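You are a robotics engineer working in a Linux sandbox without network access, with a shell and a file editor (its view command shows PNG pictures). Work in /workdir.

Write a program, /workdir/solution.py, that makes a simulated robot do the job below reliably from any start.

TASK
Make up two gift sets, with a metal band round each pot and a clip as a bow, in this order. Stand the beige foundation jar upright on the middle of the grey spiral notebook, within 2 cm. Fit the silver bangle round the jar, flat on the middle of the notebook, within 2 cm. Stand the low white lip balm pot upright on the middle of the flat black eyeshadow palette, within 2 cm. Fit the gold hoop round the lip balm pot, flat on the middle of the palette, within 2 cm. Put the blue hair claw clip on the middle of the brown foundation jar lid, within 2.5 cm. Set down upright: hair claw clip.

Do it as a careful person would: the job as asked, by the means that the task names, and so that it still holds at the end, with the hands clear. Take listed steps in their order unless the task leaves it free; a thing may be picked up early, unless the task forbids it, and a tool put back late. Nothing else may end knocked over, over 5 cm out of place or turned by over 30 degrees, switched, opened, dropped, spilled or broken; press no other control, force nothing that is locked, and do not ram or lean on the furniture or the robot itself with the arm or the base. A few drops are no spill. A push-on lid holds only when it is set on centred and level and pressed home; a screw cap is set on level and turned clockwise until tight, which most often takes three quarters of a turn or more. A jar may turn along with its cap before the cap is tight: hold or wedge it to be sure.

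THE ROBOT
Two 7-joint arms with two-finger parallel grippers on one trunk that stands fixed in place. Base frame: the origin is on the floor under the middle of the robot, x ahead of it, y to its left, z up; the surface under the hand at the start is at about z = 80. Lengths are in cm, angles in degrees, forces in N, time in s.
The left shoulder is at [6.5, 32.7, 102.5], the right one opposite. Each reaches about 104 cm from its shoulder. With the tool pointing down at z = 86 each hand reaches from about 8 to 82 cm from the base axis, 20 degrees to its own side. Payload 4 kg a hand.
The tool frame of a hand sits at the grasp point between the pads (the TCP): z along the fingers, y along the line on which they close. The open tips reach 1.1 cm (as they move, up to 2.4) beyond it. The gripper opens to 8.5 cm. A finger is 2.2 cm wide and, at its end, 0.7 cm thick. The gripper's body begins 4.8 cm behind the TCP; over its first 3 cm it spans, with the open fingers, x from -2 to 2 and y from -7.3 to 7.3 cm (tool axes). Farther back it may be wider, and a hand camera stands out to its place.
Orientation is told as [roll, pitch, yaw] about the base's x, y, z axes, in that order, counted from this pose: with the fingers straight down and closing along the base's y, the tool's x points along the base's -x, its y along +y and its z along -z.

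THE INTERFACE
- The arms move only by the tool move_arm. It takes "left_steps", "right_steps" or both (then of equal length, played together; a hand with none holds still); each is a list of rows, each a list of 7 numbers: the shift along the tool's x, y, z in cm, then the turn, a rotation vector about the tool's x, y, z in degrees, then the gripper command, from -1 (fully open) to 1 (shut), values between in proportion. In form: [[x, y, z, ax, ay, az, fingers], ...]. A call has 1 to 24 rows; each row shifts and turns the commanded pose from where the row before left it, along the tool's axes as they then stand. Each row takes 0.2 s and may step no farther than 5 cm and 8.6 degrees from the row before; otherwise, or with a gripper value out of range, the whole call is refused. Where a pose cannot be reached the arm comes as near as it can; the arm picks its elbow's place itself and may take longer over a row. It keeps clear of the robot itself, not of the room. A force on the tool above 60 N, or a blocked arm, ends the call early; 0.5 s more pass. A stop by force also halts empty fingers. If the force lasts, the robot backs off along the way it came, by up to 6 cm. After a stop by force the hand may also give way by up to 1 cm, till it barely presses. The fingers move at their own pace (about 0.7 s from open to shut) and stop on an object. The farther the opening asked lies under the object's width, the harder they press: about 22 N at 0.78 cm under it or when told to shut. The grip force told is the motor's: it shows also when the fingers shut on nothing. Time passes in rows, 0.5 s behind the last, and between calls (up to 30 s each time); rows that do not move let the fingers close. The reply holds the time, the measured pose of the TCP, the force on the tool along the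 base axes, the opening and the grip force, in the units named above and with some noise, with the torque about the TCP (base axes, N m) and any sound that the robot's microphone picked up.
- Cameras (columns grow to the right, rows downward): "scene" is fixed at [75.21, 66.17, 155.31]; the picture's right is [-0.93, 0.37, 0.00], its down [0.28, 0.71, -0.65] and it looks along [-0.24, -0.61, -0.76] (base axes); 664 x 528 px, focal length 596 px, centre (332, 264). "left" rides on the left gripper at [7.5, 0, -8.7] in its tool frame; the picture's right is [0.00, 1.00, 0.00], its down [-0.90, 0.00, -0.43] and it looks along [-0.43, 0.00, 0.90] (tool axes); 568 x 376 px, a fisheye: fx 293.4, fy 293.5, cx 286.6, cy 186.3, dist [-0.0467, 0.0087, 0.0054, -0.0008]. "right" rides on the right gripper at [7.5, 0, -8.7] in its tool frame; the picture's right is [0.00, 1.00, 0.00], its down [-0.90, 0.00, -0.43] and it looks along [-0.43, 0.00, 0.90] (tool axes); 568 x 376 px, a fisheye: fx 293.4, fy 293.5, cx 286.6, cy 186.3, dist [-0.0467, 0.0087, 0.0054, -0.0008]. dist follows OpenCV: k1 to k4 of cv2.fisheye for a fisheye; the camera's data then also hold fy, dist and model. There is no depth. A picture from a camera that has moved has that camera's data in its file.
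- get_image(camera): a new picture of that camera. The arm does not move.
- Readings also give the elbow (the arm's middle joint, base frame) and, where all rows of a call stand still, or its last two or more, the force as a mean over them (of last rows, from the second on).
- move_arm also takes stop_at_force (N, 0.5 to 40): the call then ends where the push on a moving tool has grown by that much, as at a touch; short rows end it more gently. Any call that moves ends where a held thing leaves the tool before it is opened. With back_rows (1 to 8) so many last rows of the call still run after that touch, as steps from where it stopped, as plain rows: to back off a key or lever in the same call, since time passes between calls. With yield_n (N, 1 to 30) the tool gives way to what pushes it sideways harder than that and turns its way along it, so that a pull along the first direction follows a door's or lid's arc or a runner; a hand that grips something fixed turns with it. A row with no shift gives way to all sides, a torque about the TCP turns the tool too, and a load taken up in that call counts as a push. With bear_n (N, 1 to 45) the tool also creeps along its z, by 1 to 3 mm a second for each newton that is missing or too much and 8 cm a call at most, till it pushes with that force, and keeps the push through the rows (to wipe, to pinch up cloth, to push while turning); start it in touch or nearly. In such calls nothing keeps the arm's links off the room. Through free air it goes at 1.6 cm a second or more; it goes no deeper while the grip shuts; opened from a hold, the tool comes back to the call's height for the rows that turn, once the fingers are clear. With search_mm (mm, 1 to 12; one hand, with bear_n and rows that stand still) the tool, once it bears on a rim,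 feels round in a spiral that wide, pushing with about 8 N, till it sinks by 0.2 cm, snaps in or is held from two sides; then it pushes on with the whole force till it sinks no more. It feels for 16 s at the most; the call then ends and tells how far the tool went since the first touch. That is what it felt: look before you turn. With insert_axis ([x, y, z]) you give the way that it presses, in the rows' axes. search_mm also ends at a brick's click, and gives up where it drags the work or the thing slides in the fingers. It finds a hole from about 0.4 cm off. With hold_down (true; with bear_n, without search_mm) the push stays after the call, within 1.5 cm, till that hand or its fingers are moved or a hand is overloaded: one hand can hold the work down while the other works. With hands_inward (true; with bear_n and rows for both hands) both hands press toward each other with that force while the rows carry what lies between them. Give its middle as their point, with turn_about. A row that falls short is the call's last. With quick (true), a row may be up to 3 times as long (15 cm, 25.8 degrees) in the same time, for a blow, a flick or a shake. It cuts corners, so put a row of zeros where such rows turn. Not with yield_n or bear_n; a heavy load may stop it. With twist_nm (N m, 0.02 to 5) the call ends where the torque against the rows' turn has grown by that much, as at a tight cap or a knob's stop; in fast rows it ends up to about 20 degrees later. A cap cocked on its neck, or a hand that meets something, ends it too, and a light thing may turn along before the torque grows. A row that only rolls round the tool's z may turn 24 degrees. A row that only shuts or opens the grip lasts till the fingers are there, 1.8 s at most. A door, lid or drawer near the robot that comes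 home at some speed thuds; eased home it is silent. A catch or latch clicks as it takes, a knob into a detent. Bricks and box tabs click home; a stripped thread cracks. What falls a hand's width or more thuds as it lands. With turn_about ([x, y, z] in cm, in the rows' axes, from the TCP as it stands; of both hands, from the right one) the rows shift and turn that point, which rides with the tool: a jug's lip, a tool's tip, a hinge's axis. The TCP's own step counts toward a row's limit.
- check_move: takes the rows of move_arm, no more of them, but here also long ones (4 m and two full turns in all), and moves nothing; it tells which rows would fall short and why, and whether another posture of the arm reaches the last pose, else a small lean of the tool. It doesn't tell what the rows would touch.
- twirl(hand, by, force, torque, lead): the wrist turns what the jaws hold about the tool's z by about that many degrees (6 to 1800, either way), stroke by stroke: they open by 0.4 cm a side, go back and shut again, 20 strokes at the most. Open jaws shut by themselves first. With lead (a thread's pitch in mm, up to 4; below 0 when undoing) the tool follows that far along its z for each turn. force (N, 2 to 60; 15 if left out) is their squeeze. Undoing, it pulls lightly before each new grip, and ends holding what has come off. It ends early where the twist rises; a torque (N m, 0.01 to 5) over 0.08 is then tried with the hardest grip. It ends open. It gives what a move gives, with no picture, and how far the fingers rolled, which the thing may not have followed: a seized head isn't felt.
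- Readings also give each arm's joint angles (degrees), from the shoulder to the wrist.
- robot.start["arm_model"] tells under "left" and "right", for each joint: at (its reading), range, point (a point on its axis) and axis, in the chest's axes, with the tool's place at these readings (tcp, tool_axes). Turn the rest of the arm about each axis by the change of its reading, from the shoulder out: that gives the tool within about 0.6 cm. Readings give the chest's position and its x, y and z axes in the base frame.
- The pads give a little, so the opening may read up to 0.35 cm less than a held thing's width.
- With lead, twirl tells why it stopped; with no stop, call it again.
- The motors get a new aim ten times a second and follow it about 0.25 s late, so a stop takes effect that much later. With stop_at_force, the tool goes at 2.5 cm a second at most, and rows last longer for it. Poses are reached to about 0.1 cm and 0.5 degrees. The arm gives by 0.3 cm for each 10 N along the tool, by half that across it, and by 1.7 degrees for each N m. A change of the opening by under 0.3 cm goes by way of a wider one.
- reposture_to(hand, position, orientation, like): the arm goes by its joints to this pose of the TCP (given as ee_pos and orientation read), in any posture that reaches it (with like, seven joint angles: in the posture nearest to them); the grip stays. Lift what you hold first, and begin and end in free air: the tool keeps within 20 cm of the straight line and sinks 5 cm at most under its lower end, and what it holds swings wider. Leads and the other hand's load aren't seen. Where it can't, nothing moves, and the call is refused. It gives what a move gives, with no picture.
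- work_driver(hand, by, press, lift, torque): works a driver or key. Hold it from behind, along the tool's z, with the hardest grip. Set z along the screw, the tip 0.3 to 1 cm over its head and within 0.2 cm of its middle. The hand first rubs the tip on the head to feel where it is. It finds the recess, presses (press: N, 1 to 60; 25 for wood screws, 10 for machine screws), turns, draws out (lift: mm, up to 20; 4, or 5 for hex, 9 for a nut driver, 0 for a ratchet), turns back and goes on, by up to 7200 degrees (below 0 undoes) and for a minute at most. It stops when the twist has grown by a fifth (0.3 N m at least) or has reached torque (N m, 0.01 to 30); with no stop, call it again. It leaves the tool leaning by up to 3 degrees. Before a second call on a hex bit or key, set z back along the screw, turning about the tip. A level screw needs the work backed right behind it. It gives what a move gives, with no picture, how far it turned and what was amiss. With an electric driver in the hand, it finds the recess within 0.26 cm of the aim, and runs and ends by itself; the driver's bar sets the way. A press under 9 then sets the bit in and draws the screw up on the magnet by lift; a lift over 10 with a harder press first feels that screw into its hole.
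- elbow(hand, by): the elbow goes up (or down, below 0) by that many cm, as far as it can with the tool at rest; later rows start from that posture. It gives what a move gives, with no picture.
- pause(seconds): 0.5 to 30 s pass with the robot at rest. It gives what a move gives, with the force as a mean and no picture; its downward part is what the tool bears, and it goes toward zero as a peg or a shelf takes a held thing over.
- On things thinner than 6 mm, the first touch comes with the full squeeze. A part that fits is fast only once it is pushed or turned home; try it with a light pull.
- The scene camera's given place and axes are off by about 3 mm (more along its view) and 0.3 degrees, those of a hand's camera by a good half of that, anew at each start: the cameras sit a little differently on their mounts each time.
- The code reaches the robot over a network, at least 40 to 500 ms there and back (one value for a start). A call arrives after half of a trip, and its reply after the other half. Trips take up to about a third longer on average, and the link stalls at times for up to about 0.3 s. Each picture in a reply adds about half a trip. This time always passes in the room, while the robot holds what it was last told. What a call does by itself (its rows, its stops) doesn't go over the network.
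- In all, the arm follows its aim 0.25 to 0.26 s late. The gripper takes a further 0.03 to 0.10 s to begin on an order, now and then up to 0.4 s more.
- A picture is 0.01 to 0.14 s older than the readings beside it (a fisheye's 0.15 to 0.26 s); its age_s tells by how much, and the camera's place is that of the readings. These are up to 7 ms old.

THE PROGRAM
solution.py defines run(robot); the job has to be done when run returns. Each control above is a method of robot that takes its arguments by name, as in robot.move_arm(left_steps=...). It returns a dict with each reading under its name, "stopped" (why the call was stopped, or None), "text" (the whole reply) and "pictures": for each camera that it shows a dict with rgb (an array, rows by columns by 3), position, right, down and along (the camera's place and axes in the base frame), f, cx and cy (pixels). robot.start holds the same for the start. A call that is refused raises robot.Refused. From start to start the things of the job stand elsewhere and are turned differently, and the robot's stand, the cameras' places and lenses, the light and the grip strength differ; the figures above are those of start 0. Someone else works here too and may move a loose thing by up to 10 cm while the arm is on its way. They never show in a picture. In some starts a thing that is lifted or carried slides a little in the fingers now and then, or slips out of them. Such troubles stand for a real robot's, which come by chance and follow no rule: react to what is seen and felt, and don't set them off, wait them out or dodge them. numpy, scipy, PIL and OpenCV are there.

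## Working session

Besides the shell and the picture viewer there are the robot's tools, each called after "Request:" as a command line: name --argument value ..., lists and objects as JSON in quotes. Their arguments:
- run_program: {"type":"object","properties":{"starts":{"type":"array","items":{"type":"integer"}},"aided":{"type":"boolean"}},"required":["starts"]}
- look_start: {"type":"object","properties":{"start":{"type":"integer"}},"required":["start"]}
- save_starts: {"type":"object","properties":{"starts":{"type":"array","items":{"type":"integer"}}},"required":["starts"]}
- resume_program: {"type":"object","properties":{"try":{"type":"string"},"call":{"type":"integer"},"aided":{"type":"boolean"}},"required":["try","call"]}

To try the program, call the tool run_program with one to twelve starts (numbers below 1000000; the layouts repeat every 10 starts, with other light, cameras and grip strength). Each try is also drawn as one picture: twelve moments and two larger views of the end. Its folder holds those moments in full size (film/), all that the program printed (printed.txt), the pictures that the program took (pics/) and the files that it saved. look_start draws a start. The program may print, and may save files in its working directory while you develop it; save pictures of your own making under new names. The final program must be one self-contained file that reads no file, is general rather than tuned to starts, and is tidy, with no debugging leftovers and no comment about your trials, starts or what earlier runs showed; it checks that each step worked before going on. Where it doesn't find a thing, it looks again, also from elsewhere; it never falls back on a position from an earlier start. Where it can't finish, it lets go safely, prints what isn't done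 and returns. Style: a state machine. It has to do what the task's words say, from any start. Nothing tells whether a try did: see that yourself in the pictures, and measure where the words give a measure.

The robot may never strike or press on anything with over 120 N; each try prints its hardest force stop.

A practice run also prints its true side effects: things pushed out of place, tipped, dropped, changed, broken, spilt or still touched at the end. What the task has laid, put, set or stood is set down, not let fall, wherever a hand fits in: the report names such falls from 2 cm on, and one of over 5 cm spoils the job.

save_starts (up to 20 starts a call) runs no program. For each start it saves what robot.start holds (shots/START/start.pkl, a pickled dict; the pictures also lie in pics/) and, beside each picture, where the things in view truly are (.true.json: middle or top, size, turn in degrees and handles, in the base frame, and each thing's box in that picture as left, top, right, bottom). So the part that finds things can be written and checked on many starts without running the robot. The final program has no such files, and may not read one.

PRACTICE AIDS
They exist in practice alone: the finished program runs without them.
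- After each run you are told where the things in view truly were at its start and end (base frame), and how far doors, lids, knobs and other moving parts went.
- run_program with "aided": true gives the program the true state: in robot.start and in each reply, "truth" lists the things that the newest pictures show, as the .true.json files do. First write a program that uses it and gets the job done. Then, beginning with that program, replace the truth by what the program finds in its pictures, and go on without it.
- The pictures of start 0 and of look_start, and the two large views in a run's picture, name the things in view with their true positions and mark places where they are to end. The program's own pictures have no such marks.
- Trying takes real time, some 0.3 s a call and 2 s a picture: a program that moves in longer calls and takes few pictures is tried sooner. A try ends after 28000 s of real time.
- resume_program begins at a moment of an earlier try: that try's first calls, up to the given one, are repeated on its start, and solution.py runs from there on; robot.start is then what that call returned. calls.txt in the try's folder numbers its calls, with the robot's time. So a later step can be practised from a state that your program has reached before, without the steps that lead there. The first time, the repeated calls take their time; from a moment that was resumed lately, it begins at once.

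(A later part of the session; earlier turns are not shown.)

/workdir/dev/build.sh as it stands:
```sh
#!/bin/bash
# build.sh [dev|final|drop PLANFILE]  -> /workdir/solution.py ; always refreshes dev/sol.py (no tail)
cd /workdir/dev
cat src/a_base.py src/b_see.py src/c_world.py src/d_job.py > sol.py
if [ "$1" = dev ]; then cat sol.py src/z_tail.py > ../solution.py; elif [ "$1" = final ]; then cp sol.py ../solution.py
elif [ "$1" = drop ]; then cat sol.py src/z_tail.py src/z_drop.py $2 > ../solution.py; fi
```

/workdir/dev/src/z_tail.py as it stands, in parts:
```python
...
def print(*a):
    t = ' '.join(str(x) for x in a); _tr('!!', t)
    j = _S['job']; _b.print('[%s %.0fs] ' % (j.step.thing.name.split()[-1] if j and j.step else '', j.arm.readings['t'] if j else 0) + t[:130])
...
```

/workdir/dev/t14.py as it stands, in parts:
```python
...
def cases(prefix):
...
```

```bash
cd /workdir/dev; cat src/c_world.py
```

```text
# ---------------------------------------------------------------------------- the table

CELL = 0.4
GRID = lattice(np.array([65.0, 15.0, TABLE]), (50, 60), CELL)
UNKNOWN = TABLE + 45
CLEARANCE = 1.0
MARGINS = np.array([0.0, 0.4, 0.8, 1.2, 2.0])
MARGIN_WEIGHTS = np.array([1.0, 0.4, 0.15, 0.06, 0.02])
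# How far the camera stands back from what it looks at, and the hand's tilt for that.
OUTLOOKS = ((-10, 0), (3, 30), (3, 40), (8, 30), (8, 40), (14, 40), (22, 40), (22, 50))


def cell(points):
    index = np.round((points[..., :2] - GRID[0, 0, :2]) / CELL).astype(np.int32)
    return tuple(np.clip(index[..., k], 0, GRID.shape[k] - 1) for k in (0, 1))


def widened(heights, margin):
    reach = round(margin / CELL)
    disc = np.hypot(*np.mgrid[-reach:reach + 1, -reach:reach + 1]) <= reach + 0.3
    return cv2.dilate(heights, disc.astype(np.uint8))


class Table:
    """The table top as a rectangle; `heading` points from its front edge to its back."""

    def __init__(self, views):
        bare = np.any([view.sample(view.bare_table(strict=True), GRID) > 0.9 for view in views], 0)
        labels, patches = ndimage.label(widened(bare.astype(np.uint8), 4))
        if not patches:
            raise Setback('no table is in sight')
        points = GRID[bare & (labels == 1 + np.argmax(np.bincount(labels[bare])[1:]))]

        def front_length(heading):
            depth = (points - SHOULDER) @ toward(heading)
            front = np.percentile(depth, 0.2)
            return np.sum(depth < front + 1) * (front > 15)

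        self.heading = max(np.arange(-90, 90, 0.5), key=front_length)
        self.axes = np.array([toward(self.heading + 90), toward(self.heading)])
        self.low, self.high = np.percentile(points @ self.axes.T, (0.1, 99.9), 0)

    def point(self, along, back):
        """The point so far from the right end and so far behind the front edge."""
        return (self.low + (along, back)) @ self.axes + TABLE * UP

    def inset(self, points):
        """How far points lie inside the edges."""
        spots = points @ self.axes.T
        return np.minimum(spots - self.low, self.high - spots).min(-1)

    def open_air(self, points):
        """Whether points lie on the robot's side of the table or close beside its ends."""
        back = points @ self.axes[1]
        inset = self.inset(points)
        return (back < self.low[1] + 1) | ((inset < 1) & (inset > -8) & (back < self.high[1] - 4))


class World:
    """What is known: the table, how high its clutter may stand, and where the things are."""

    def __init__(self, table):
        self.table = table
        self.clutter = np.where(table.open_air(GRID), TABLE, UNKNOWN).astype(np.float32)
        self.places = {}

    def carve(self, view):
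        """Lowers the clutter wherever the view sees past it to the bare table."""
        cells = np.argwhere((self.clutter > TABLE) & (self.table.inset(GRID) > 0))
        levels = np.arange(0, min(36, view.origin[2] - TABLE - 5), 0.5, dtype=np.float32)
        points = GRID[tuple(cells.T)][:, None] + levels[:, None] * UP.astype(np.float32)
        stretch = (view.origin[2] - TABLE) / (view.origin[2] - points[..., 2:])
        hits = view.origin + (points - view.origin) * stretch
        bare = view.bare_table()
        free = np.vstack([view.sample(bare, part) for part in np.array_split(points, 4)]) > 0.5
        free &= self.table.inset(hits) > 0
        lowest = np.where(free.any(1), TABLE + levels[free.argmax(1)], UNKNOWN)
        self.clutter[tuple(cells.T)] = np.minimum(self.clutter[tuple(cells.T)], lowest)

    def outside(self, thing, points):
        place = self.places[thing]
        return thing.outside(points - place.foot, place.yaw)

    def note(self, thing, place):
        self.places[thing] = place
        self.clutter[self.outside(thing, GRID) < thing.looks.rim + 0.7] = TABLE

    def top(self, thing):
        return self.places[thing].foot + thing.height * UP

    def hull(self, thing):
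        return self.places[thing].hull(thing)

    def heights(self, without=()):
        """The height of all that stands about, but for the things named."""
        clutter = ndimage.grey_opening(self.clutter, 3)
        heights = np.where(clutter > TABLE + 1, clutter + 0.5, clutter)
        tall = widened(np.where(clutter > TABLE + 12, clutter + 3, TABLE).astype(np.float32), 0.8)
        heights = np.maximum(heights, tall)
        for thing in set(self.places) - set(without):
            covered = self.outside(thing, GRID) < thing.looks.rim + 0.05
            heights[covered] = np.maximum(heights[covered], self.hull(thing)[:, 2].max())
        return heights.astype(np.float32)

    def crowding(self, without=()):
        """A cost function for points that reach into things or into the margins round them."""
        heights = self.heights(without)
        layers = np.dstack([widened(heights, margin) for margin in MARGINS])

        def cost(points):
            depth = np.clip(layers[cell(points)] - points[:, 2:] - 0.1, 0, 1)
            return np.sqrt(depth.sum(0)) @ MARGIN_WEIGHTS

        return cost

    # -- finding

    def seats(self, thing):
        """The heights at which a thing may stand, each with a test for where it may."""
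        others = [other for other in self.places if other is not thing]

        def on_table(points):
            free = (self.table.inset(points) > 0) & (apart(points, SHOULDER) < FARTHEST)
            for other in others:
                if other.form != 'band' or thing not in (JAR, CLIP):
                    free &= self.outside(other, points) > 0
            return free

        yield TABLE, on_table
        for other in others:
            if thing.form != 'mat' and (other.form == 'mat' or (other, thing) == (JAR, CLIP)):
                yield self.top(other)[2], lambda points, seat=other: self.outside(seat, points) < 0

    def solids_before(self, thing):
        """The hulls of the solid things that may hide this one."""
        top = self.top(thing)[2] if thing in self.places else TABLE + thing.height
        return [self.hull(other) for other in self.places
                if other is not thing and other.form in ('pot', 'clip')
                and self.top(other)[2] > top and (other, thing) != (JAR, CLIP)]

    def unhidden(self, thing, views):
        solids = self.solids_before(thing)
        return [view.without(solids) for view in views]

    def search(self, thing, views, centre, half):
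        """Notes the best sighting of a thing round centre, if it is good enough."""
        views = self.unhidden(thing, views)
        best = max((locate(thing, views, at_height(centre, z), half, allowed)
                    for z, allowed in self.seats(thing)), key=lambda place: place.score)
        return self.accept(thing, best, thing.looks.sure)

    def search_band(self, band, views, centre, half):
        """Like search, for a band that may also have come to lean on something."""
        heights = self.heights([band])
        near, within = widened(heights, 0.8), -widened(-heights, 0.4)
        spots = lattice(centre, half, 0.5).reshape(-1, 3)
        spots = spots[(self.table.inset(spots) > 0) & (self.clutter[cell(spots)] < TABLE + 2)]
        leans = [sin(slope) * toward(heading)[:2] for slope in range(10, 75, 9)
                 for heading in np.arange(0, 360, 10 / sin(slope))]
        places = [Place(centre)]
        for z, allowed in self.seats(band):
            seat = widened((abs(heights - z) < 0.3).astype(np.uint8), 1.2) > 0
            poses = [(*spot[:2], 0, 0) for spot in spots[allowed(spots)]]
            for lean in leans:
                wire = wires(band, np.array([[0, 0, *lean]]), z, 16)[0]
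                wire = wire[np.argsort(wire[:, 2])]
                cells = cell(spots[:, None] + wire)
                rests = (seat[cells][:, 0] & (near[cells] > wire[:, 2] - 0.6)[:, 8:].any(1)
                         & (within[cells] < wire[:, 2] + 0.4).all(1))
                poses += [(*spot[:2], *lean) for spot in spots[rests]]
            if poses:
                places.append(fit_band(band, views, self.solids_before(band), np.array(poses), z))
        best = max(places, key=lambda place: place.score * (0.93 if place.leans else 1))
        return self.accept(band, best, 0.42)

    def confirm(self, thing, views):
        """Notes the exact place of a thing, if it still is about where it was."""
        last, views = self.places[thing], self.unhidden(thing, views)
        place = locate(thing, views, last.foot, 1.2, yaw=last.yaw, up=last.up)
        if thing.form == 'mat':
            # A mat that has been shifted along an edge still half fits its old place.
            shifted = locate(thing, views, last.foot, 11, lambda feet: self.table.inset(feet) > 1)
            if shifted.score > max(1.3 * place.score, thing.looks.sure):
                place = shifted
        if place.score < min(thing.looks.sure, last.score):
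            # A faint sighting tells that the thing is there, but not exactly where.
            return place.score >= 0.7 * thing.looks.sure
        return self.accept(thing, place, 0.7 * thing.looks.sure)

    def confirm_neighbours(self, thing, views):
        for other in list(self.places):
            close = self.outside(other, self.places[thing].foot) < 8
            if close and other is not thing and (other, thing) != (JAR, CLIP):
                self.confirm(other, views)

    def accept(self, thing, place, least):
        if place.score >= least:
            self.note(thing, place)
        return place.score >= least

    def track(self, thing, views, lost=False):
        """Finds a thing where it was or, given views from three sides, near there."""
        if not lost and self.confirm(thing, views):
            return True
        search = self.search_band if thing.form == 'band' else self.search
        return len(views) > 2 and search(thing, views, self.places[thing].foot, 14)

    def in_place(self, step):
        if not all(thing in self.places for thing in (step.thing, step.host, step.seat)):
            return False
        foot, middle = self.places[step.thing].foot, self.top(step.seat)
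        return (abs(foot[2] - middle[2]) < 0.1 and apart(foot, middle) < step.within
                and apart(foot, self.top(step.host)) < step.within)

    # -- planning

    def viewpoint(self, point, height, opening, heading, used):
        """A free stance from which the camera looks down on a point, away from the used places."""
        crowding, heights, hand = self.crowding(), self.heights(), hand_points(opening)
        ahead = bearing(point - SHOULDER)

        def cost(stance):
            camera = stance.placed(CAMERA)
            sight = np.linspace(at_height(point, point[2] + 7), camera, 30)
            x, _, z = (point - camera) @ stance.axes
            return (5 * crowding(stance.moved(-2 * UP).placed(hand)) + stance.strain()
                    + 3 * np.any(heights[cell(sight)] > sight[:, 2])
                    + ramp(x / z, -0.1, 0.15) + 0.04 * abs(apart(camera, point) - 3)
                    + 0.004 * abs(stance.heading - heading)
                    + sum(2 * ramp(apart(camera, other), 20, 3) for other in used))

        return min((Stance.bringing(CAMERA, point + height * UP - back * toward(ahead + turn),
                                    ahead + turn, tilt)
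                    for turn in range(-75, 76, 15) for back, tilt in OUTLOOKS), key=cost)

    def grasp(self, thing, goal, failed):
        """The best stance in which to grip a thing and take it to goal, and its cost.

        failed: the headings at which the grip has come to nothing.
        """
        place = self.places[thing]
        crowding, hand = self.crowding([thing]), hand_points(thing.grip.opening)
        ahead = bearing(place.foot - SHOULDER)

        def cost(stance):
            return (crowding(stance.placed(hand)) + stance.strain() + stance.moved(4 * UP).strain()
                    + 0.003 * abs(stance.heading - ahead)
                    + sum(ramp(abs(stance.heading - heading), 30, 0) for heading in failed))

        offers = leaning_grasps(thing, place) if place.leans else level_grasps(thing, place, goal)
        return min(((stance, price + cost(stance)) for stance, price in offers),
                   key=lambda offer: offer[1])

    def setting(self, hold, foot, entry, heading, without):
        """The best stance in which to set the held thing's foot down at a point.

        entry: how far back and how far up the hand stands before.
        """
        crowding, hand = self.crowding(without), hand_points(hold.thing.grip.opening)
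        ahead = bearing(foot - SHOULDER)

        def cost(stance):
            return 0.003 * abs(stance.heading - heading) + sum(
                crowding(pose.placed(hand)) + pose.strain() for pose in (stance, stance.backed(*entry)))

        return min((Stance.bringing(hold.foot, foot, ahead + turn, hold.tilt)
                    for turn in range(-120, 121, 5)), key=cost)

    def free_spot(self, thing, near):
        """A roomy point of the table or of a mat, close to near."""
        heights = self.heights([thing])
        levels = [TABLE] + [self.top(other)[2] for other in self.places if other.form == 'mat']
        flats = ((abs(heights - z) < 0.05) & (self.table.inset(GRID) > 0) for z in levels)
        room = sum(map(ndimage.distance_transform_edt, flats)) * CELL - thing.radius
        cost = (apart(GRID, near) + 100 * ramp(room, 2.5, 0)
                + 5 * np.maximum(apart(GRID, SHOULDER) - 68, 0))
        best = np.unravel_index(cost.argmin(), cost.shape)
        return at_height(GRID[best], heights[best]).astype(float)

    def route(self, start, goal, body, load=None):
        """Stances from above start to above goal, over the low things and round the tall ones.

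        body: points of the hand and its load in the tool frame. A load is kept just above the
        table, and taken round things rather than over them, so that it could not fall far.
        """
        heights = self.heights([load])
        tall = heights > TABLE + 20
        layers = np.dstack([widened(np.where(kind, heights, TABLE), margin)
                            for kind in (~tall, tall) for margin in (0.4, 2.0)])
        ends = np.column_stack(cell(np.array([start.position, goal.position])))
        if load:
            # Where the hand and its load are now there is room for them, margins or not.
            offsets, lows = underside(body @ start.axes.T)
            filled = (*(ends[0] + offsets).T, 0)
            layers[filled] = np.clip(start.position[2] + lows, TABLE, layers[filled])
        low = np.maximum(ends.min(0) - 36, 0)
        low += (ends[0] - low) % 2
        window = tuple(slice(a, b, 2) for a, b in zip(low, ends.max(0) + 37))
        spots, inset = GRID[window], self.table.inset(GRID[window])
        ground = -widened(np.where(heights < TABLE + 2, TABLE - heights, 0), 1.6)[window]
        turns = int(np.ceil(np.abs(np.subtract(goal[1:], start[1:])).max() / 8))
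        attitudes = np.linspace(start[1:], goal[1:], turns + 1)
        spare = np.outer(np.arange(1, 4 if load else 1), (np.copysign(8, goal[1] - start[1]), 0))
        attitudes = np.vstack([attitudes[0] - spare[::-1], attitudes, attitudes[-1] + spare])
        levels, prices, grazes = [], [], []
        for heading, tilt in attitudes:
            narrow, wide, tall_narrow, tall_wide = lowest_levels(
                layers, window, body @ Stance(None, heading, tilt).axes.T)
            if load:
                # A step gets more room than flat ground, for a load that sinks in the fingers.
                climb = narrow - narrow.min()
                level = narrow + CLEARANCE + np.minimum(climb, 0.5)
                fall = np.maximum(climb - ground, 0)
                price = (fall * (2 + 3 * ramp(inset, 4, 1)) + 0.15 * (wide - narrow)
                         + 3 * ramp(inset, 6, 0) + 30 * ramp(inset, 0.3, -1.2))
            else:
                lowest = min(start.position[2], goal.position[2])
                level = np.maximum(np.minimum(wide, narrow + 3) + CLEARANCE, lowest)
                price = 0.2 * np.maximum(wide - lowest, 0)
            strain = Stance(np.dstack([spots[..., :2], level]), heading, tilt).strain()
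            levels.append(level)
            grazes.append(tall_narrow > level)
            prices.append(1 + price + strain + 10 * (tall_wide > level) + 300 * grazes[-1])
        levels, (first, last) = np.array(levels), (ends - low) // 2
        nodes = cheapest_path(np.array(prices), levels, (len(spare), *first),
                              (len(spare) + turns, *last))
        if np.array(grazes)[tuple(nodes[3:-3].T)].any():
            raise Setback('there is no free way for the hand')
        way = [start] + [Stance(spots[i, j], *attitudes[k]) for k, i, j in nodes[1:-1]] + [goal]
        along = ndimage.maximum_filter1d(levels[tuple(nodes.T)], 3, mode='nearest')
        if load:
            along = ndimage.grey_closing(along, 7, mode='nearest')
        else:
            along = np.minimum(np.maximum.accumulate(along), along + 1.5)
        way = [stance._replace(position=at_height(stance.position, z))
               for stance, z in zip(way, np.append(along, along[-1]))]
        return way[:-1:2] + way[-1:]


def grasp_stance(thing, foot, heading, tilt):
    """The stance in which the open fingers stand ready to shut on a thing that is level."""
    grip, tip = thing.grip, tip_depth(thing.width)
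    if thing.form == 'band':
        # Only the lower corners of tilted fingertips reach down to the wire.
        middle = np.clip(0.08 * cos(tilt) / max(sin(tilt), 0.01), 0.3, 1.1) - 1.1
        stance = Stance.bringing(np.array([middle, 0, tip]), foot, heading, tilt)
        tip = tip_depth(grip.opening)
    else:
        stance = Stance.bringing(np.array([0, 0, tip - grip.depth]), foot, heading, tilt)
    z = foot[2] + grip.gap + tip * cos(tilt) + 1.1 * sin(tilt)
    return stance._replace(position=at_height(stance.position, z))


def level_grasps(thing, place, goal):
    """Stances for gripping a thing, each with a price for how badly it suits the way to goal."""
    # A band is gripped across two flats of its twelve-sided wire, a clip across its jaws.
    first, every = {'band': (place.yaw + 15, 30), 'clip': (place.yaw, 180)}.get(thing.form, (0, 5))
    ahead = bearing(place.foot - SHOULDER)
    for rank, tilt in enumerate(thing.grip.tilts):
        price = 0.1 * rank + min(grasp_stance(thing, goal, bearing(goal - SHOULDER) + turn, tilt)
                                 .moved(2 * UP).strain() for turn in range(-60, 61, 30))
        for heading in ahead + (first - ahead) % every + np.arange(-180, 180, every):
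            yield grasp_stance(thing, place.foot, heading, tilt), price


def leaning_grasps(band, place):
    """Stances for gripping a leaning band at its sides or a little lower, each with a price."""
    tip, ground = tip_depth(band.grip.opening), place.hull(band)[:, 2].min()
    for heading in bearing(place.foot - SHOULDER) + np.arange(-180, 180, 5):
        askew = abs(place.up @ toward(heading + 90))
        if askew > 0.15:
            continue
        for tilt, shift in itertools.product(range(-20, 61, 10), (0.0, 0.5, 1.0, 1.5)):
            stance = Stance.bringing(np.array([0, 0, tip - 1]), place.foot + shift * place.downhill,
                                     heading, tilt)
            lowest = ground + tip * cos(tilt) + 1.1 * sin(abs(tilt))
            yield (stance.moved(max(lowest - stance.position[2], 0) * UP),
                   3 * askew + 0.4 * shift + 0.015 * abs(tilt - 5)
                   + 0.02 * max(abs(tilt - place.pitch(heading) - 15) - 30, 0))


def underside(points):
    """The cells that points cover, as offsets, and the height of the lowest point in each."""
    points = points[np.argsort(points[:, 2])]
    offsets, lowest = np.unique(np.round(points[:, :2] / CELL).astype(int), axis=0,
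                                return_index=True)
    return offsets, points[lowest, 2].astype(np.float32)


def lowest_levels(layers, window, points):
    """For each layer of heights, how low points, given from a cell of the window, may come."""
    offsets, lows = underside(points)
    border = abs(offsets).max()
    padded = np.pad(layers, ((border, border), (border, border), (0, 0)), mode='edge')
    levels = np.zeros_like(layers[window])
    for (i, j), z in zip(offsets + border, lows):
        shifted = padded[i:i + layers.shape[0], j:j + layers.shape[1]]
        np.maximum(levels, shifted[window] - z, out=levels)
    return np.moveaxis(levels, -1, 0)


def cheapest_path(prices, levels, first, last):
    """The indices of the cheapest way through a lattice of (attitude, x, y) nodes."""
    index = np.arange(prices.size).reshape(prices.shape)
    edges = []
    for move in itertools.product((-1, 0, 1), repeat=3):
        here, there = (tuple(slice(max(0, sign * m), n + min(0, sign * m))
                             for m, n in zip(move, prices.shape)) for sign in (-1, 1))
        cost = (np.linalg.norm(move) * (prices[here] + prices[there]) / 2
                + abs(levels[here] - levels[there]))
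        edges.append([cost.ravel(), index[here].ravel(), index[there].ravel()])
    costs, sources, targets = map(np.concatenate, zip(*edges))
    graph = sparse.csr_matrix((costs, (sources, targets)), (index.size, index.size))
    _, before = sparse.csgraph.dijkstra(graph, indices=index[first], return_predecessors=True)
    nodes = [index[last]]
    while nodes[-1] != index[first]:
        nodes.append(before[nodes[-1]])
    return np.column_stack(np.unravel_index(nodes[::-1], prices.shape))
```

```bash
cd /workdir/dev; cat src/d_job.py; cat src/z_tail.py src/z_drop.py plan2.py
```

```text
# ---------------------------------------------------------------------------- the arm

FINGERS_DOWN = np.diag([-1.0, 1.0, -1.0])
HOME = Stance(np.array([42.0, 30.0, 108.0]), 0.0, 35.0)
HOME_JOINTS = [0, 10, 0, 90, 0, 60, 0]
RIGHT_REST = np.array([28.0, -28.0, 108.0])
HOVER = 2.0

# foot: the thing's foot in the tool frame; tilt: of the hand when the thing is level;
# yaw: the thing's, from the hand's heading; width: the fingers' opening on it;
# sag: how far it may have slid down.
Hold = namedtuple('Hold', 'thing foot tilt yaw width sag', defaults=[0.0])


class Setback(Exception):
    """Something did not go as planned."""


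class Arm:
    """One arm: turns poses into rows and keeps the newest readings."""

    def __init__(self, robot, side):
        self.robot, self.side = robot, side
        self.readings = robot.start
        self.opening = WIDEST
        self.aim = self.pose

    def read(self, name):
        return self.readings[f'{self.side}_{name}']

    @property
    def pose(self):
        turn = Rotation.from_euler('xyz', self.read('orientation'), degrees=True)
        return np.array(self.read('ee_pos')), turn.as_matrix() @ FINGERS_DOWN

    @property
    def stance(self):
        position, axes = self.pose
        heading = bearing(np.cross(UP, axes[:, 1]))
        return Stance(position, heading, np.degrees(np.arctan2(axes[2, 0], -axes[2, 2])))

    def row(self, shift=(0, 0, 0), turn=(0, 0, 0)):
        return [float(value) for value in (*shift, *turn, 1 - 2 * self.opening / WIDEST)]

    def send(self, rows, **options):
        """Plays rows; returns why they were stopped, if they were."""
        for first in range(0, len(rows), 24):
            steps = {f'{self.side}_steps': rows[first:first + 24]}
            self.readings = self.robot.move_arm(**steps, **options)
            if self.readings['stopped']:
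                break
        if self.readings['stopped'] or np.linalg.norm(self.pose[0] - self.aim[0]) > 0.8:
            self.aim = self.pose
        return self.readings['stopped']

    def play(self, poses, pace, **options):
        """Goes through (position, axes) poses by at most pace cm a row."""
        rows = []
        for position, axes in poses:
            shift, current = position - self.aim[0], self.aim[1]
            turn = Rotation.from_matrix(current.T @ axes).as_rotvec(degrees=True)
            count = int(np.ceil(max(np.linalg.norm(shift) / pace, np.linalg.norm(turn) / 8.2, 1)))
            for _ in range(count):
                rows.append(self.row(current.T @ shift / count, turn / count))
                current = current @ Rotation.from_rotvec(turn / count, degrees=True).as_matrix()
            self.aim = position, axes
        return self.send(rows, **options)

    def go(self, *stances, pace=3.5):
        """Goes through stances in free air."""
        stopped = self.play([(stance.position, stance.axes) for stance in stances], pace)
        if stopped:
            raise Setback(stopped)

    def go_exactly(self, stance):
        self.go(stance, pace=1.0)
        if np.linalg.norm(self.stance.position - stance.position) > 0.6:
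            raise Setback('the arm does not reach its goal')

    def rise(self, by):
        self.go(self.stance.moved(by * UP), pace=1.2)

    def lower(self, z, pace):
        """Goes straight down to a height; tells whether a touch ended that sooner."""
        stopped = self.play([(at_height(self.aim[0], z), self.aim[1])], pace, stop_at_force=3)
        if stopped and 'left the tool' in stopped:
            raise Setback(stopped)
        return bool(stopped)

    def set_fingers(self, opening):
        if opening != self.opening:
            self.opening = opening
            self.send([self.row()])

    def swing_to(self, stance, joints):
        angles = Rotation.from_matrix(stance.axes @ FINGERS_DOWN).as_euler('xyz', degrees=True)
        self.readings = self.robot.reposture_to(hand=self.side, position=stance.position.tolist(),
                                                orientation=angles.tolist(), like=joints)
        self.aim = self.pose

    def keep_elbow_up(self):
        if abs(self.read('joint angles')[2]) > 25:
            try:
                self.readings = self.robot.elbow(hand=self.side, by=30)
            except self.robot.Refused:
                pass

    @property
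    def twisted(self):
        """Whether the wrist has flipped over or is near the end of its range."""
        bend, roll = self.read('joint angles')[5:]
        return bend < 0 or abs(roll) > 150

    def settle(self):
        self.readings = self.robot.pause(seconds=0.5)

    @property
    def holding(self):
        return self.read('grasp_force') > 1.5 or self.read('width') > self.opening + 0.4

    def picture(self, cast=None):
        """A picture of the hand's camera; the hand rests first, since pictures come late."""
        self.settle()
        picture = self.robot.get_image(camera=self.side)['pictures'][self.side]
        return View(picture, self.stance, self.read('width'), cast)


# ---------------------------------------------------------------------------- the job

class State(Enum):
    PREPARE = auto()
    SURVEY = auto()
    CHOOSE = auto()
    FIND = auto()
    APPROACH = auto()
    GRIP = auto()
    CARRY = auto()
    AIM = auto()
    PUT = auto()
    CHECK = auto()
    RECOVER = auto()
    LAY_DOWN = auto()
    LEAVE = auto()
    END = auto()


class Job:
    """The state machine. Each state is the method of its name and returns the next state."""

    MOST_TRIES = 8
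    MOST_SETBACKS = 25

    def __init__(self, robot):
        self.robot = robot
        self.arm = Arm(robot, 'left')
        self.camera_offset, self.colour_cast = np.zeros(3), None
        self.table = self.world = self.step = self.stance = self.hold = None
        self.views, self.failed_headings = [], []
        self.tries = Counter()
        self.finished, self.missing, self.fallen = set(), set(), set()
        self.setbacks = self.repeats = 0

    def run(self):
        state = State.PREPARE
        while state is not State.END:
            try:
                state = getattr(self, state.name.lower())()
            except (Setback, self.robot.Refused) as setback:
                print(f'Setback in {state.name}: {setback}')
                self.setbacks += 1
                if state is State.LEAVE:
                    break
                going_on = self.world and self.setbacks < self.MOST_SETBACKS
                state = State.RECOVER if going_on else State.LEAVE
        for step in STEPS:
            if step not in self.finished:
                print(f'Not done: {step.words}.')
        if self.finished == set(STEPS):
            print('Both gift sets are made up.')

    def in_place(self, step):
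        return (step.thing not in self.fallen and not self.missing & {step.thing, step.host}
                and self.world.in_place(step))

    def repeat(self, state, complaint):
        """Goes back to a state, though not for ever."""
        self.repeats += 1
        if self.repeats > 4:
            raise Setback(complaint)
        return state

    # -- moving and looking

    def travel(self, goal):
        """Takes the hand, and what it holds, to a stance by a free way."""
        if self.arm.twisted and not self.hold and goal is not HOME:
            self.travel(HOME)
            self.arm.swing_to(HOME, HOME_JOINTS)
        start, body, load = self.arm.stance, hand_points(self.arm.read('width')), None
        if self.hold:
            load = self.hold.thing
            body = np.vstack([body, (self.load_hull() - start.position) @ start.axes])
        way = self.world.route(start, goal, body, load)
        climbing = 1.2 if load else 2.0
        if way[0].position[2] > start.position[2] + 0.5:
            self.arm.go(way[0], pace=climbing)
            self.check_hold()
        if load:
            self.carry_along(way)
            self.arm.go(goal, pace=climbing)
        elif way[-1].position[2] > goal.position[2] + 0.5:
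            self.arm.go(*way)
            self.arm.go(goal, pace=climbing)
        else:
            self.arm.go(*way[:-1], goal)
        self.check_hold()
        self.arm.keep_elbow_up()

    def carry_along(self, way):
        """Follows a way but comes down only by feel, since the load may have slid unnoticed."""
        leg, level = [], self.arm.stance.position[2]
        for stance in way:
            z = stance.position[2]
            level = max(level, z)
            leg.append(stance.moved((level - z) * UP))
            if stance is way[-1] or level > z + 0.5:
                self.arm.go(*leg, pace=2.3)
                self.check_hold()
                if stance is not way[-1] and self.arm.lower(z, 0.5):
                    raise Setback(f'the {self.hold.thing.name} hangs low in the fingers')
                leg, level = [], z

    def look(self):
        view = self.arm.picture(self.colour_cast)
        view.correct(self.camera_offset)
        return view

    def glance(self, point, earlier=(), height=24):
        """Looks down on a point from a place that the earlier views did not have."""
        self.travel(self.world.viewpoint(point, height, self.arm.opening, self.arm.stance.heading,
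                                         [view.origin for view in earlier]))
        view = self.look()
        self.world.carve(view)
        return view

    def sweep_stances(self):
        """Stances along the table's front edge, as far as the arm reaches, from left to right."""
        stances = []
        for along in np.arange(13, (self.table.high - self.table.low)[0] + 13, 12):
            position = self.table.point(along, -2) + 23 * UP
            stance = min((Stance(position, self.table.heading + 5, tilt) for tilt in (35, 30, 42)),
                         key=Stance.strain)
            if stance.strain() < 2:
                stances.append(stance)
        return stances[::-1]

    def look_over_back(self):
        depth = (self.table.high - self.table.low)[1]
        return [self.glance(self.table.point(along, 0.7 * depth), height=30) for along in (16, 32)]

    def search_table(self, things, views):
        """Looks for things all over the part of the table that the views cover."""
        centre = np.mean([view.origin for view in views], 0) + 12 * toward(self.table.heading)
        for thing in things:
            if self.world.search(thing, views, centre, 42):
                self.missing.discard(thing)
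            else:
                self.missing.add(thing)

    def seek(self, thing):
        """Finds a thing afresh: from up to five sides where it last was, then everywhere."""
        self.views = []
        while thing in self.world.places and len(self.views) < 5:
            self.views.append(self.glance(self.world.places[thing].foot, self.views))
            if len(self.views) == 3:
                self.world.confirm_neighbours(thing, self.views)
            if self.world.track(thing, self.views, lost=thing in self.missing):
                self.missing.discard(thing)
                return
        self.views = []
        for stance in self.sweep_stances():
            self.travel(stance.moved(-2 * (self.tries[self.step] % 3) * UP))
            self.views.append(self.look())
        self.views += self.look_over_back()
        self.search_table([thing], self.views)
        if thing in self.missing:
            self.tries[self.step] += 2
            raise Setback(f'the {thing.name} is not to be seen')

    def read_clasp(self, views):
        """Takes the direction of its clasp as the yaw of the step's thing, if that is a band."""
        thing = self.step.thing
        place = self.world.places[thing]
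        if thing.form == 'band' and not place.leans:
            self.world.note(thing, place._replace(yaw=clasp_direction(thing, views, place.foot)))

    # -- holding

    def load_place(self):
        stance = self.arm.stance
        up = -stance._replace(tilt=stance.tilt - self.hold.tilt).axes[:, 2]
        return Place(stance.placed(self.hold.foot), stance.heading + self.hold.yaw, up=up)

    def load_hull(self):
        hull = self.load_place().hull(self.hold.thing)
        return np.vstack([hull, hull - self.hold.sag * UP])

    def check_hold(self):
        if not self.hold:
            return
        thing, width = self.hold.thing, self.arm.read('width')
        if not self.arm.holding:
            raise Setback(f'the {thing.name} has slipped out')
        if abs(width - self.hold.width) > 0.4:
            self.hold = self.hold._replace(width=width)
            raise Setback(f'the {thing.name} has slid in the fingers')

    def measure_band(self, view):
        """Corrects the hold by how the view shows the band to lie in the fingers."""
        stance, foot = self.arm.stance, self.load_place().foot
        sightings = {}
        for pitch in range(-30, 31, 10):
            plane = Stance(None, stance.heading, pitch).axes.T * [[1], [-1], [-1]]
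            sightings[pitch] = best_match(self.hold.thing, [view], foot, 0.9, 0.05, [0], axes=plane)
        pitch = max(sightings, key=lambda angle: sightings[angle].score * (1 - abs(angle) / 80))
        if sightings[pitch].score < 0.15:
            raise Setback(f'the {self.hold.thing.name} lies askew in the fingers')
        foot = stance.axes.T @ (sightings[pitch].foot - stance.position)
        self.hold = self.hold._replace(foot=foot, tilt=self.hold.tilt - pitch)

    def target(self):
        """Where the foot of the step's thing belongs."""
        return at_height(self.world.top(self.step.host), self.world.top(self.step.seat)[2])

    def set_down(self, stance):
        """Lowers the load till its seat takes it and lets go; False if that is not what it feels."""
        thing, z = self.hold.thing, stance.position[2]
        if thing.form == 'band':
            if self.arm.lower(z + 0.9, 0.5):
                return False
            # A band is let go just above its seat, since the fingertips reach as deep as it does.
            self.arm.lower(z + 0.2, 0.25)
        elif not self.arm.lower(z - 2, 0.25):
            return False
        self.check_hold()
        place = self.load_place()
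        self.arm.set_fingers(thing.grip.opening)
        seat = stance.placed(self.hold.foot)[2]
        self.world.note(thing, Place(at_height(place.foot, seat), place.yaw))
        self.fallen.discard(thing)
        self.hold = None
        self.arm.rise(3)
        return True

    # -- states

    def prepare(self):
        right = Arm(self.robot, 'right')
        right.play([(RIGHT_REST, right.aim[1])], 4.0)
        self.arm.swing_to(HOME, HOME_JOINTS)
        self.views = [self.arm.picture()]
        self.table = Table(self.views)
        return State.SURVEY

    def survey(self):
        for stance in self.sweep_stances():
            self.arm.go(stance)
            self.views.append(self.arm.picture())
        self.camera_offset = camera_offset(self.views)
        self.colour_cast = np.median([view.cast for view in self.views], 0)
        for view in self.views:
            view.correct(self.camera_offset)
        self.table = Table(self.views)
        self.world = World(self.table)
        for view in self.views:
            self.world.carve(view)
        self.search_table([NOTEBOOK, PALETTE], self.views)
        self.views += self.look_over_back()
        self.search_table([thing for thing in THINGS if thing not in self.world.places], self.views)
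        return State.CHOOSE

    def choose(self):
        self.finished = {step for step in self.finished if self.in_place(step)}
        for step in STEPS:
            ready = all(other in self.finished for other in STEPS if other.thing is step.host)
            if ready and step not in self.finished and self.tries[step] < self.MOST_TRIES:
                self.step, self.repeats = step, 0
                self.tries[step] += 1
                return State.FIND
        return State.LEAVE

    def find(self):
        thing, host = self.step.thing, self.step.host
        if host in self.missing or host not in self.world.places:
            self.seek(host)
            return State.CHOOSE
        self.arm.set_fingers(thing.grip.opening)
        self.seek(thing)
        self.read_clasp(self.views[-1:])
        return State.CHECK if self.in_place(self.step) else State.APPROACH

    def approach(self):
        thing = self.step.thing
        stance, cost = self.world.grasp(thing, self.world.top(self.step.host), self.failed_headings)
        if cost > 12:
            raise Setback(f'the hand has no room to grip the {thing.name}')
        before = self.world.places[thing]
        self.travel(stance.moved(max(3, thing.height - thing.grip.gap + 1.5) * UP))
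        if before.leans:
            self.stance = stance
            return State.GRIP
        if thing.height > 3 and self.arm.lower(stance.position[2] + 3, 0.5):
            raise Setback(f'the fingers met something above the {thing.name}')
        view = self.look()
        if not self.world.confirm(thing, [view]):
            raise Setback(f'the {thing.name} is no longer where it was')
        if apart(self.world.places[thing].foot, before.foot) > 0.6:
            self.views = [view]
            self.read_clasp(self.views)
            return self.repeat(State.APPROACH, f'the {thing.name} does not stay in its place')
        self.read_clasp([self.views[-1], view])
        place = self.world.places[thing]
        turn = (place.yaw - before.yaw + 15) % 30 - 15
        heading = stance.heading + (turn if thing.form == 'band' else turn / 2)
        self.stance = grasp_stance(thing, place.foot, heading, stance.tilt)
        return State.GRIP

    def grip(self):
        thing, z = self.step.thing, self.stance.position[2]
        place, band = self.world.places[thing], thing.form == 'band'
        self.failed_headings.append(self.stance.heading)
        self.arm.go_exactly(self.stance.moved((1.5 if band else 3) * UP))
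        self.arm.lower(z - 0.5 if band else z, 0.5)
        if self.arm.stance.position[2] > z + (0.4 if place.leans else 0.6):
            complaint = f'the fingers met something beside the {thing.name}'
            if not place.leans:
                raise Setback(complaint)
            self.arm.rise(1)
            self.stance = self.stance.moved(0.5 * place.downhill)
            return self.repeat(State.GRIP, complaint)
        self.arm.set_fingers(thing.width - (1.5 if band else 1.0))
        width, stance = self.arm.read('width'), self.arm.stance
        if not self.arm.holding or abs(width - thing.width) > (0.9 if place.leans else 0.5):
            raise Setback(f'the fingers missed the {thing.name}')
        if band and not place.leans and width > thing.width - 0.11 and self.repeats < 2:
            # The fingers sit on two corners of the wire, where it can twist out.
            self.arm.set_fingers(thing.grip.opening)
            self.arm.rise(1.5)
            self.stance = grasp_stance(thing, place.foot, stance.heading + 12, self.stance.tilt)
            return self.repeat(State.GRIP, f'the {thing.name} offers no sound grip')
        foot = stance.axes.T @ (place.foot - stance.position) * [1, 0, 1]
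        tilt = self.stance.tilt - place.pitch(stance.heading)
        self.hold = Hold(thing, foot, tilt, place.yaw - stance.heading, width)
        self.repeats, self.failed_headings = 0, []
        del self.world.places[thing]
        return State.LAY_DOWN if place.leans else State.CARRY

    def carry(self):
        thing, host, foot = self.step.thing, self.step.host, self.target()
        # A clip would hide its host from the camera, so the hand first stops short of it.
        entry = (5.5 if thing.form == 'clip' else 0, self.world.top(host)[2] - foot[2] + HOVER)
        self.stance = self.world.setting(self.hold, foot, entry, self.arm.stance.heading, [host])
        self.travel(self.stance.backed(*entry))
        return State.AIM

    def aim(self):
        thing, host, before = self.step.thing, self.step.host, self.target()
        view = self.look()
        self.check_hold()
        if thing.form == 'band':
            self.measure_band(view)
        else:
            view = view.without([self.load_hull()])
        if not self.world.confirm(host, [view]) and host.form == 'pot':
            self.missing.add(host)
            raise Setback(f'the {host.name} is no longer where it was')
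        if apart(self.target(), before) > 1 or self.hold.tilt != self.stance.tilt:
            return self.repeat(State.CARRY, f'the {thing.name} cannot be lined up')
        return State.PUT

    def put(self):
        thing, foot = self.step.thing, self.target()
        stance = Stance.bringing(self.hold.foot, foot, self.stance.heading, self.hold.tilt)
        above = stance.moved((self.world.top(self.step.host)[2] - foot[2] + HOVER) * UP)
        self.arm.go_exactly(above)
        self.check_hold()
        if self.set_down(stance):
            return State.CHECK
        self.arm.go(above, pace=1.0)
        return self.repeat(State.CARRY, f'the {thing.name} does not go into its place')

    def check(self):
        thing, host, seat = self.step[:3]
        self.seek(thing)
        # The clip hides the lid that it stands on; the bangle tells if the jar has been pushed.
        for other in (BANGLE, NOTEBOOK) if thing is CLIP else {host, seat}:
            if other in self.world.places:
                self.world.track(other, self.views)
        if self.in_place(self.step):
            self.finished.add(self.step)
        return State.CHOOSE

    def recover(self):
        self.arm.settle()
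        self.arm.aim = self.arm.pose
        if self.hold and self.arm.holding:
            self.hold = self.hold._replace(sag=0.0 if self.hold.thing.form == 'band' else 2.5)
            return State.LAY_DOWN
        if self.hold:
            self.world.places[self.hold.thing] = Place(at_height(self.load_place().foot, TABLE))
            self.fallen.add(self.hold.thing)
            self.hold = None
        elif self.arm.holding:
            self.arm.set_fingers(self.step.thing.grip.opening)
        if self.step and self.step not in self.finished:
            self.missing.add(self.step.thing)
        self.arm.rise(np.clip(TABLE + 12 - self.arm.stance.position[2], 0, 8))
        return State.CHOOSE

    def lay_down(self):
        thing, level = self.hold.thing, self.hold._replace(tilt=np.clip(self.hold.tilt, -10, 45))
        foot = self.world.free_spot(thing, self.load_place().foot)
        foot += thing.radius * sin(abs(level.tilt - self.hold.tilt)) * UP
        entry = (0, HOVER + self.hold.sag)
        stance = self.world.setting(level, foot, entry, self.arm.stance.heading, [])
        self.travel(stance.backed(*entry))
        if not self.set_down(stance) and not self.set_down(self.arm.stance):
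            raise Setback(f'the {thing.name} cannot be laid down')
        self.missing.add(thing)
        return State.CHOOSE

    def leave(self):
        if self.hold and self.arm.holding:
            self.arm.lower(TABLE, 0.4)
            self.arm.set_fingers(self.hold.thing.grip.opening)
        self.hold = None
        if self.world:
            self.travel(HOME)
        return State.END


def run(robot):
    Job(robot).run()


# ======================= development tracing (not part of the final program)
import json as _json, time as _time, builtins as _b, traceback as _tb
_LOG = []; _T = {}; _S = {'state': '', 'job': None}
def _tr(*a):
    open('trace.txt', 'a').write(' '.join(str(x) for x in a) + '\n')
def print(*a):
    t = ' '.join(str(x) for x in a); _tr('!!', t)
    j = _S['job']; _b.print('[%s %.0fs] ' % (j.step.thing.name.split()[-1] if j and j.step else '', j.arm.readings['t'] if j else 0) + t[:130])
def _r(x, n=2): return np.round(np.asarray(x, float), n).tolist()
def _wrap(cls, name, after):
    f = getattr(cls, name)
    def g(self, *a, **k):
        out = f(self, *a, **k); after(self, out, *a, **k); return out
    setattr(cls, name, g)
def _sent(s, out, rows, **k):
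    st = s.stance; txt = [l for l in s.readings['text'].split('\n') if 'sound' in l or 'heard' in l or 'short' in l]
    _tr('  mv', len(rows), k or '', 't', s.readings['t'], _r(st.position), 'h%.0f t%.0f' % st[1:], 'err', _r(st.position - s.aim[0]), 'q', np.round(s.read('joint angles')).astype(int).tolist(), 'F', s.read('force'), 'w', s.read('width'), s.read('grasp_force'), (out or '')[:100], txt or '')
_wrap(Arm, 'send', _sent)
def _true(th):
    t = _T.get({'hoop': 'hoop earring', 'spiral notebook': 'notebook cover'}.get(th.name, th.name))
    if not t: return None, None
    c = np.array(t['centre'])
    if th is CLIP: c[:2] += 0.6 * toward(t['yaw'] + 90)[:2]
    return c, t
def _acc(s, out, th, place, least):
    c, t = _true(th)
    _tr('  see', th.name, 'OK' if out else 'no', '%.2f' % place.score, _r(place.foot), 'yaw %.0f lean %.0f' % (place.yaw, np.degrees(np.arccos(place.up[2]))), '' if c is None else 'err %s tilt %s yaw %s z %s' % (_r((place.foot - c)[:2]), t.get('tilt'), t.get('yaw'), t.get('foot_top_z')))
_wrap(World, 'accept', _acc)
_wrap(World, 'grasp', lambda s, out, th, goal, f: _tr('  grasp', th.name, _r(out[0].position), 'h%.0f t%.0f' % out[0][1:], 'cost %.2f' % out[1], 'yaw %.0f' % s.places[th].yaw))
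_wrap(Job, 'measure_band', lambda s, out, v: _tr('  band', _r(s.hold.foot), 'tilt', s.hold.tilt, 'true', (lambda c, t: '' if c is None else (_r(s.arm.stance.axes.T @ (c - s.hold.thing.height / 2 * UP - s.arm.stance.position)), t['tilt']))(*_true(s.hold.thing))))
def _state(name):
    f = getattr(Job, name)
    def g(self):
        _S['state'] = name; _S['job'] = self; t = _time.process_time()
        _tr('==', name.upper(), self.step.thing.name if self.step else '', 't', self.arm.readings['t'], 'cpu %.0f' % t)
        return f(self)
    setattr(Job, name, g)
for _s in State:
    if _s is not State.END: _state(_s.name.lower())
class _Robot:
    def __init__(s, r): s._r = r
    def __getattr__(s, n): return getattr(s._r, n)
    def get_image(s, camera):
        out = s._r.get_image(camera=camera); j = _S['job']; seen = out.get('truth', [])
        for t in seen:
            if t['name'] == 'hair claw clip' and t['size'][0] < 4: continue
            _T[t['name']] = t
        p, R = j.arm.pose; h = j.hold
        _LOG.append(dict(tag=_S['state'] + (' ' + j.step.thing.name if j.step else ''), cam=camera, seen=seen, truth=dict(_T), p=p.tolist(), R=R.tolist(), w=j.arm.read('width'), off=_r(j.camera_offset, 3),
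                         places={k.name: [_r(v.foot), float(v.yaw)] for k, v in j.world.places.items()} if j.world else {}, hold=h and [h.thing.name, _r(h.foot), float(h.tilt), float(h.yaw)]))
        _json.dump(_LOG, open('log.json', 'w')); _tr('  pic', len(_LOG) - 1)
        return out
def run(robot):
    job = Job(_Robot(robot))
    try: job.run()
    finally:
        if job.world: np.save('heights.npy', job.world.heights().astype(np.float16))
        _tr('END', job.arm.readings['t'], _time.process_time())


# ======================= deliberate drops, to exercise the recovery (development only)
_DROP = {}
_play = Arm.play
def _drop_play(self, poses, pace, **k):
    j = _S['job']
    if not (j and j.hold and not k and _S['state'] in ('carry', 'put') and _DROP.get(j.hold.thing)):
        return _play(self, poses, pace, **k)
    th = j.hold.thing; d, zmin = _DROP[th][0]
    if len(poses) == 1:
        n = max(1, int(np.ceil(np.linalg.norm(poses[0][0] - self.aim[0]) / pace)))
        poses = [(self.aim[0] + (poses[0][0] - self.aim[0]) * (i + 1) / n, poses[0][1]) for i in range(n)]
    feet = [p + R @ j.hold.foot for p, R in poses]
    idx = [i for i, f in enumerate(feet) if apart(f, j.target()) < d and f[2] > zmin]
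    if not idx:
        return _play(self, poses, pace)
    i = idx[0]; _DROP[th].pop(0); rows = []; keep = self.opening
    self.send = lambda r, **k: rows.extend(r)
    if i: _play(self, poses[:i], pace)
    self.opening = th.width + 0.5
    _play(self, [poses[i]], pace)
    del self.send
    rows = rows + [self.row()] * 3
    while len(rows) > 24:
        self.send(rows[:-8][:24]); rows = rows[len(rows[:-8][:24]):]
    self.send(rows); self.opening = keep; self.send([self.row()])
    _tr('  DROP', th.name, 'd %.1f' % apart(feet[i], j.target()), 'z %.1f' % feet[i][2])
    return 'test drop'
Arm.play = _drop_play
_run = run
def run(robot):
    rng = np.random.default_rng(int(abs(robot.start['left_force'][0]) * 1000 + robot.start['pictures']['left']['rgb'][::40, ::40].sum()))
    _DROP.update(PLAN(rng))
    _run(robot)
def PLAN(r):
    return {JAR: [(r.uniform(14, 32), 0)], POT: [(r.uniform(3, 12), 0)],
            BANGLE: [(r.uniform(3, 7), 0), (r.uniform(0.5, 4), 88)], HOOP: [(r.uniform(3, 7), 0), (r.uniform(0.5, 3), 85)],
            CLIP: [(r.uniform(7, 20), 0)]}
Job.MOST_TRIES = 8
```

```bash
cd /workdir/dev; ./build.sh; cat t16.py; cat h.py; cat crop.py; ls /workdir /workdir/*/ | head -60
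```

```text
from t14 import *
from multiprocessing import Pool
def one(a):
    r,name,ks,n=a; th=[t for t in THINGS if t.name==name][0]
    L,W,mk=world_at(r,ks[0]); t=truth_in(L,ks,th); V=[mk(k) for k in ks[:n]]; c=np.array(L[ks[0]]['places'][th.name][0])
    got=[]; f=sol.fit_band
    def g(*a): p=f(*a); got.append(p); return p
    sol.fit_band=g; t0=time.time(); ok=W.search_band(th,V,c,14); sol.fit_band=f
    tc=np.array(t['centre']); e=lambda p:np.round(p.foot+p.up*th.looks.face-tc,1).tolist()
    d=lambda p:'%.2f %s t%.0f'%(p.score,e(p),np.degrees(np.arccos(p.up[2])))
    got.sort(key=lambda p:-p.score*(0.97 if p.leans else 1))
    return '%s %s %s true %d %s | '%(r[-2:],ks[:n],name,min(t['tilt'],180-t['tilt']),'ok' if ok else 'NO')+' | '.join(map(d,got))+' %.0fs'%(time.time()-t0)
if __name__=='__main__':
    A=[(r,th.name,ks,int(sys.argv[2])) for r,th,ks in cases(sys.argv[1]) if th.form=='band' and not(r=='013_start40' and ks[0]!=36)]
    for l in Pool(4).imap(one,A): print(l,flush=True)
import sys,time; sys.path.insert(0,'/workdir/dev')
from lib import load, runlog, Image, json, glob, pickle
from data import RUNS, tpos
from sol import *
import sol
NAMES={'hoop':'hoop earring'}
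def tname(th): return NAMES.get(th.name,th.name)
def stance_of(p,R):
    R=np.array(R); return Stance(np.array(p),bearing(np.cross(UP,R[:,1])),np.degrees(np.arctan2(R[2,0],-R[2,2])))
def view_of(e,cast=None):
    v=View(load(e['file']),stance_of(e['p'],e['R']),e["w"],cast); v.e=e; return v
def true_xy(T,th):
    if th is NOTEBOOK and 'notebook cover' in T: return np.array(T['notebook cover']['centre'])
    return tpos(T,tname(th))
def show(H,marks=(),scale=3):
    im=cv2.applyColorMap(np.clip(np.sqrt(np.maximum(H-80,0)/45)*255,0,255).astype(np.uint8),cv2.COLORMAP_TURBO)[...,::-1]
    im=np.ascontiguousarray(cv2.resize(im,None,fx=scale,fy=scale,interpolation=cv2.INTER_NEAREST))
    for P,col in marks:
        for q in np.atleast_2d(P):
            i,j=((q[:2]-GRID[0,0,:2])/CELL+0.5)*scale; cv2.circle(im,(int(j),int(i)),0,col,-1)
    return im[::-1,::-1][40*scale:205*scale,65*scale:255*scale]
def survey(run):
    log=[e for e in runlog(run) if e['cam']=='left']
    V=[view_of(e) for e in log if e['tag']=='home' or e['tag'].startswith('survey')]
    t0=Table(V[:1]); off=camera_offset(V[:6])
    for v in V: v.correct(off)
    t=Table(V[:6]); W=World(t)
    for v in V: W.carve(v)
    return log,V,t0,t,W,off
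def world_of(run):
    """Replays the survey of a run of the real program."""
    L=runlog(run); n=[i for i,e in enumerate(L) if e['tag'] in('prepare','survey')]
    V=[view_of(L[i]) for i in n[:-2]]; cast=np.median([v.cast for v in V],0); off=np.array(L[n[-1]]['off'])
    def mk(i):
        v=view_of(L[i],cast); v.correct(off); return v
    for v in V: v.correct(off)
    t=Table(V); W=World(t); V+=[mk(i) for i in n[-2:]]
    for v in V: W.carve(v)
    return L,V,W,mk
# crop.py RUN:name:k,k,k ...  crops round the true place of a thing
from t14 import *
ims=[]
for a in sys.argv[1:]:
    r,n,ks=a.split(':'); ks=[int(k) for k in ks.split(',')]; L=runlog(r); th=[t for t in THINGS if n in t.name][0]
    for k in ks:
        t=truth_in(L,[k]+ks,th); v=view_of(L[k]); c=np.array(t['centre']); p=v.pixel(c); rgb=np.asarray(load(L[k]['file'])['rgb'])
        s=int(min(300,14*v.focal[0]/np.linalg.norm(v.origin-c)))
        ims.append(cv2.resize(cv2.getRectSubPix(rgb,(s,s),(float(p[0]),float(p[1]))),(300,300),interpolation=cv2.INTER_CUBIC))
while len(ims)%4: ims.append(0*ims[0])
Image.fromarray(np.vstack([np.hstack(ims[i:i+4]) for i in range(0,len(ims),4)])).save('/workdir/v/a.png')
/workdir:
dev
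pics
runs
shots
solution.py
start0
v

/workdir/dev/:
aided2.py
base.py
build.sh
crop.py
data.py
drops.py
e20.py
e21.py
e22.py
e23.py
e24.py
ed.py
exp1_body.py
exp2_body.py
exp3_body.py
h.py
head.py
lib.py
mont.py
p1.py
p2.py
p3.py
pics.py
plan1.py
plan2.py
qs.py
sol.py
src
src_v1
src_v2
src_v3
t1.py
t10.py
t11.py
t12.py
t13.py
t14.py
t15.py
t16.py
t17.py
t2.py
t3.py
t4.py
t5.py
t6.py
t7.py
t8.py
t9.py
t_cal.py
t_clasp.py
```

```bash
cd /workdir/dev; cat t14.py; python3 - <<'E'
from t14 import *
for r,th,ks in cases('015'):
    if '54' in r: print(r,th.name,ks)
E
```

```text
from h import *
import re,os,pickle
def cases(prefix):
    for d in sorted(glob.glob('/workdir/runs/%s*'%prefix)):
        r=os.path.basename(d); L=runlog(r); lines=open(d+'/trace.txt').read().split('\n')
        for i,l in enumerate(lines):
            if 'DROP' not in l: continue
            name=l.split('DROP ')[1].split(' d ')[0]
            k=next((int(x.split()[1]) for x in lines[i:] if x.startswith('  pic')),None)
            if k is None: continue
            ks=[k]
            while ks[-1]+1<len(L) and L[ks[-1]+1]['tag'] in('find '+name,'approach '+name) and len(ks)<3: ks.append(ks[-1]+1)
            yield r,[t for t in THINGS if t.name==name][0],ks
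def truth_in(L,ks,th):
    for k in ks:
        s=[s for s in L[k]['seen'] if s['name']==tname(th) and not(th is CLIP and max(s['size'])<4)]
        if s: return s[0]
_W={}
def world_at(r,k):
    if r not in _W: _W.clear(); _W[r]=world_of(r)
    L,V,W,mk=_W[r]; W.places={}
    for kk in (8,k):
        for n,(f,y) in L[kk]['places'].items(): W.note([t for t in THINGS if t.name==n][0],Place(np.array(f),y))
    return L,W,mk
if __name__=='__main__':
  ims=[]
  for r,th,ks in cases(sys.argv[1]):
    if th.form!='band' or r.endswith('40') and ks[0]!=36: continue
    L,W,mk=world_at(r,ks[0]); t=truth_in(L,ks,th); V=W.unhidden(th,[mk(k) for k in ks[:2]]); c=np.array(L[ks[0]]['places'][th.name][0])
    t0=time.time()
    flat=max((locate(th,V,at_height(c,z),14,a) for z,a in W.seats(th)),key=lambda p:p.score)
    lean=max(W.leaning_places(th,V,c,14),key=lambda p:p.score,default=flat)
    tc=np.array(t['centre']); e=lambda p:np.round(p.foot+p.up*th.looks.face-tc,1).tolist()
    print(r[-2:],ks,th.name,'true tilt',min(t['tilt'],180-t['tilt']),'| flat %.2f'%flat.score,e(flat),'| lean %.2f'%lean.score,e(lean),'tilt %.0f'%np.degrees(np.arccos(lean.up[2])),'%.0fs'%(time.time()-t0),flush=True)
015_start54 foundation jar [10, 11, 12]
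015_start54 lip balm pot [42, 43, 44]
015_start54 hoop [50, 51, 52]
015_start54 hoop [54, 55, 56]
```

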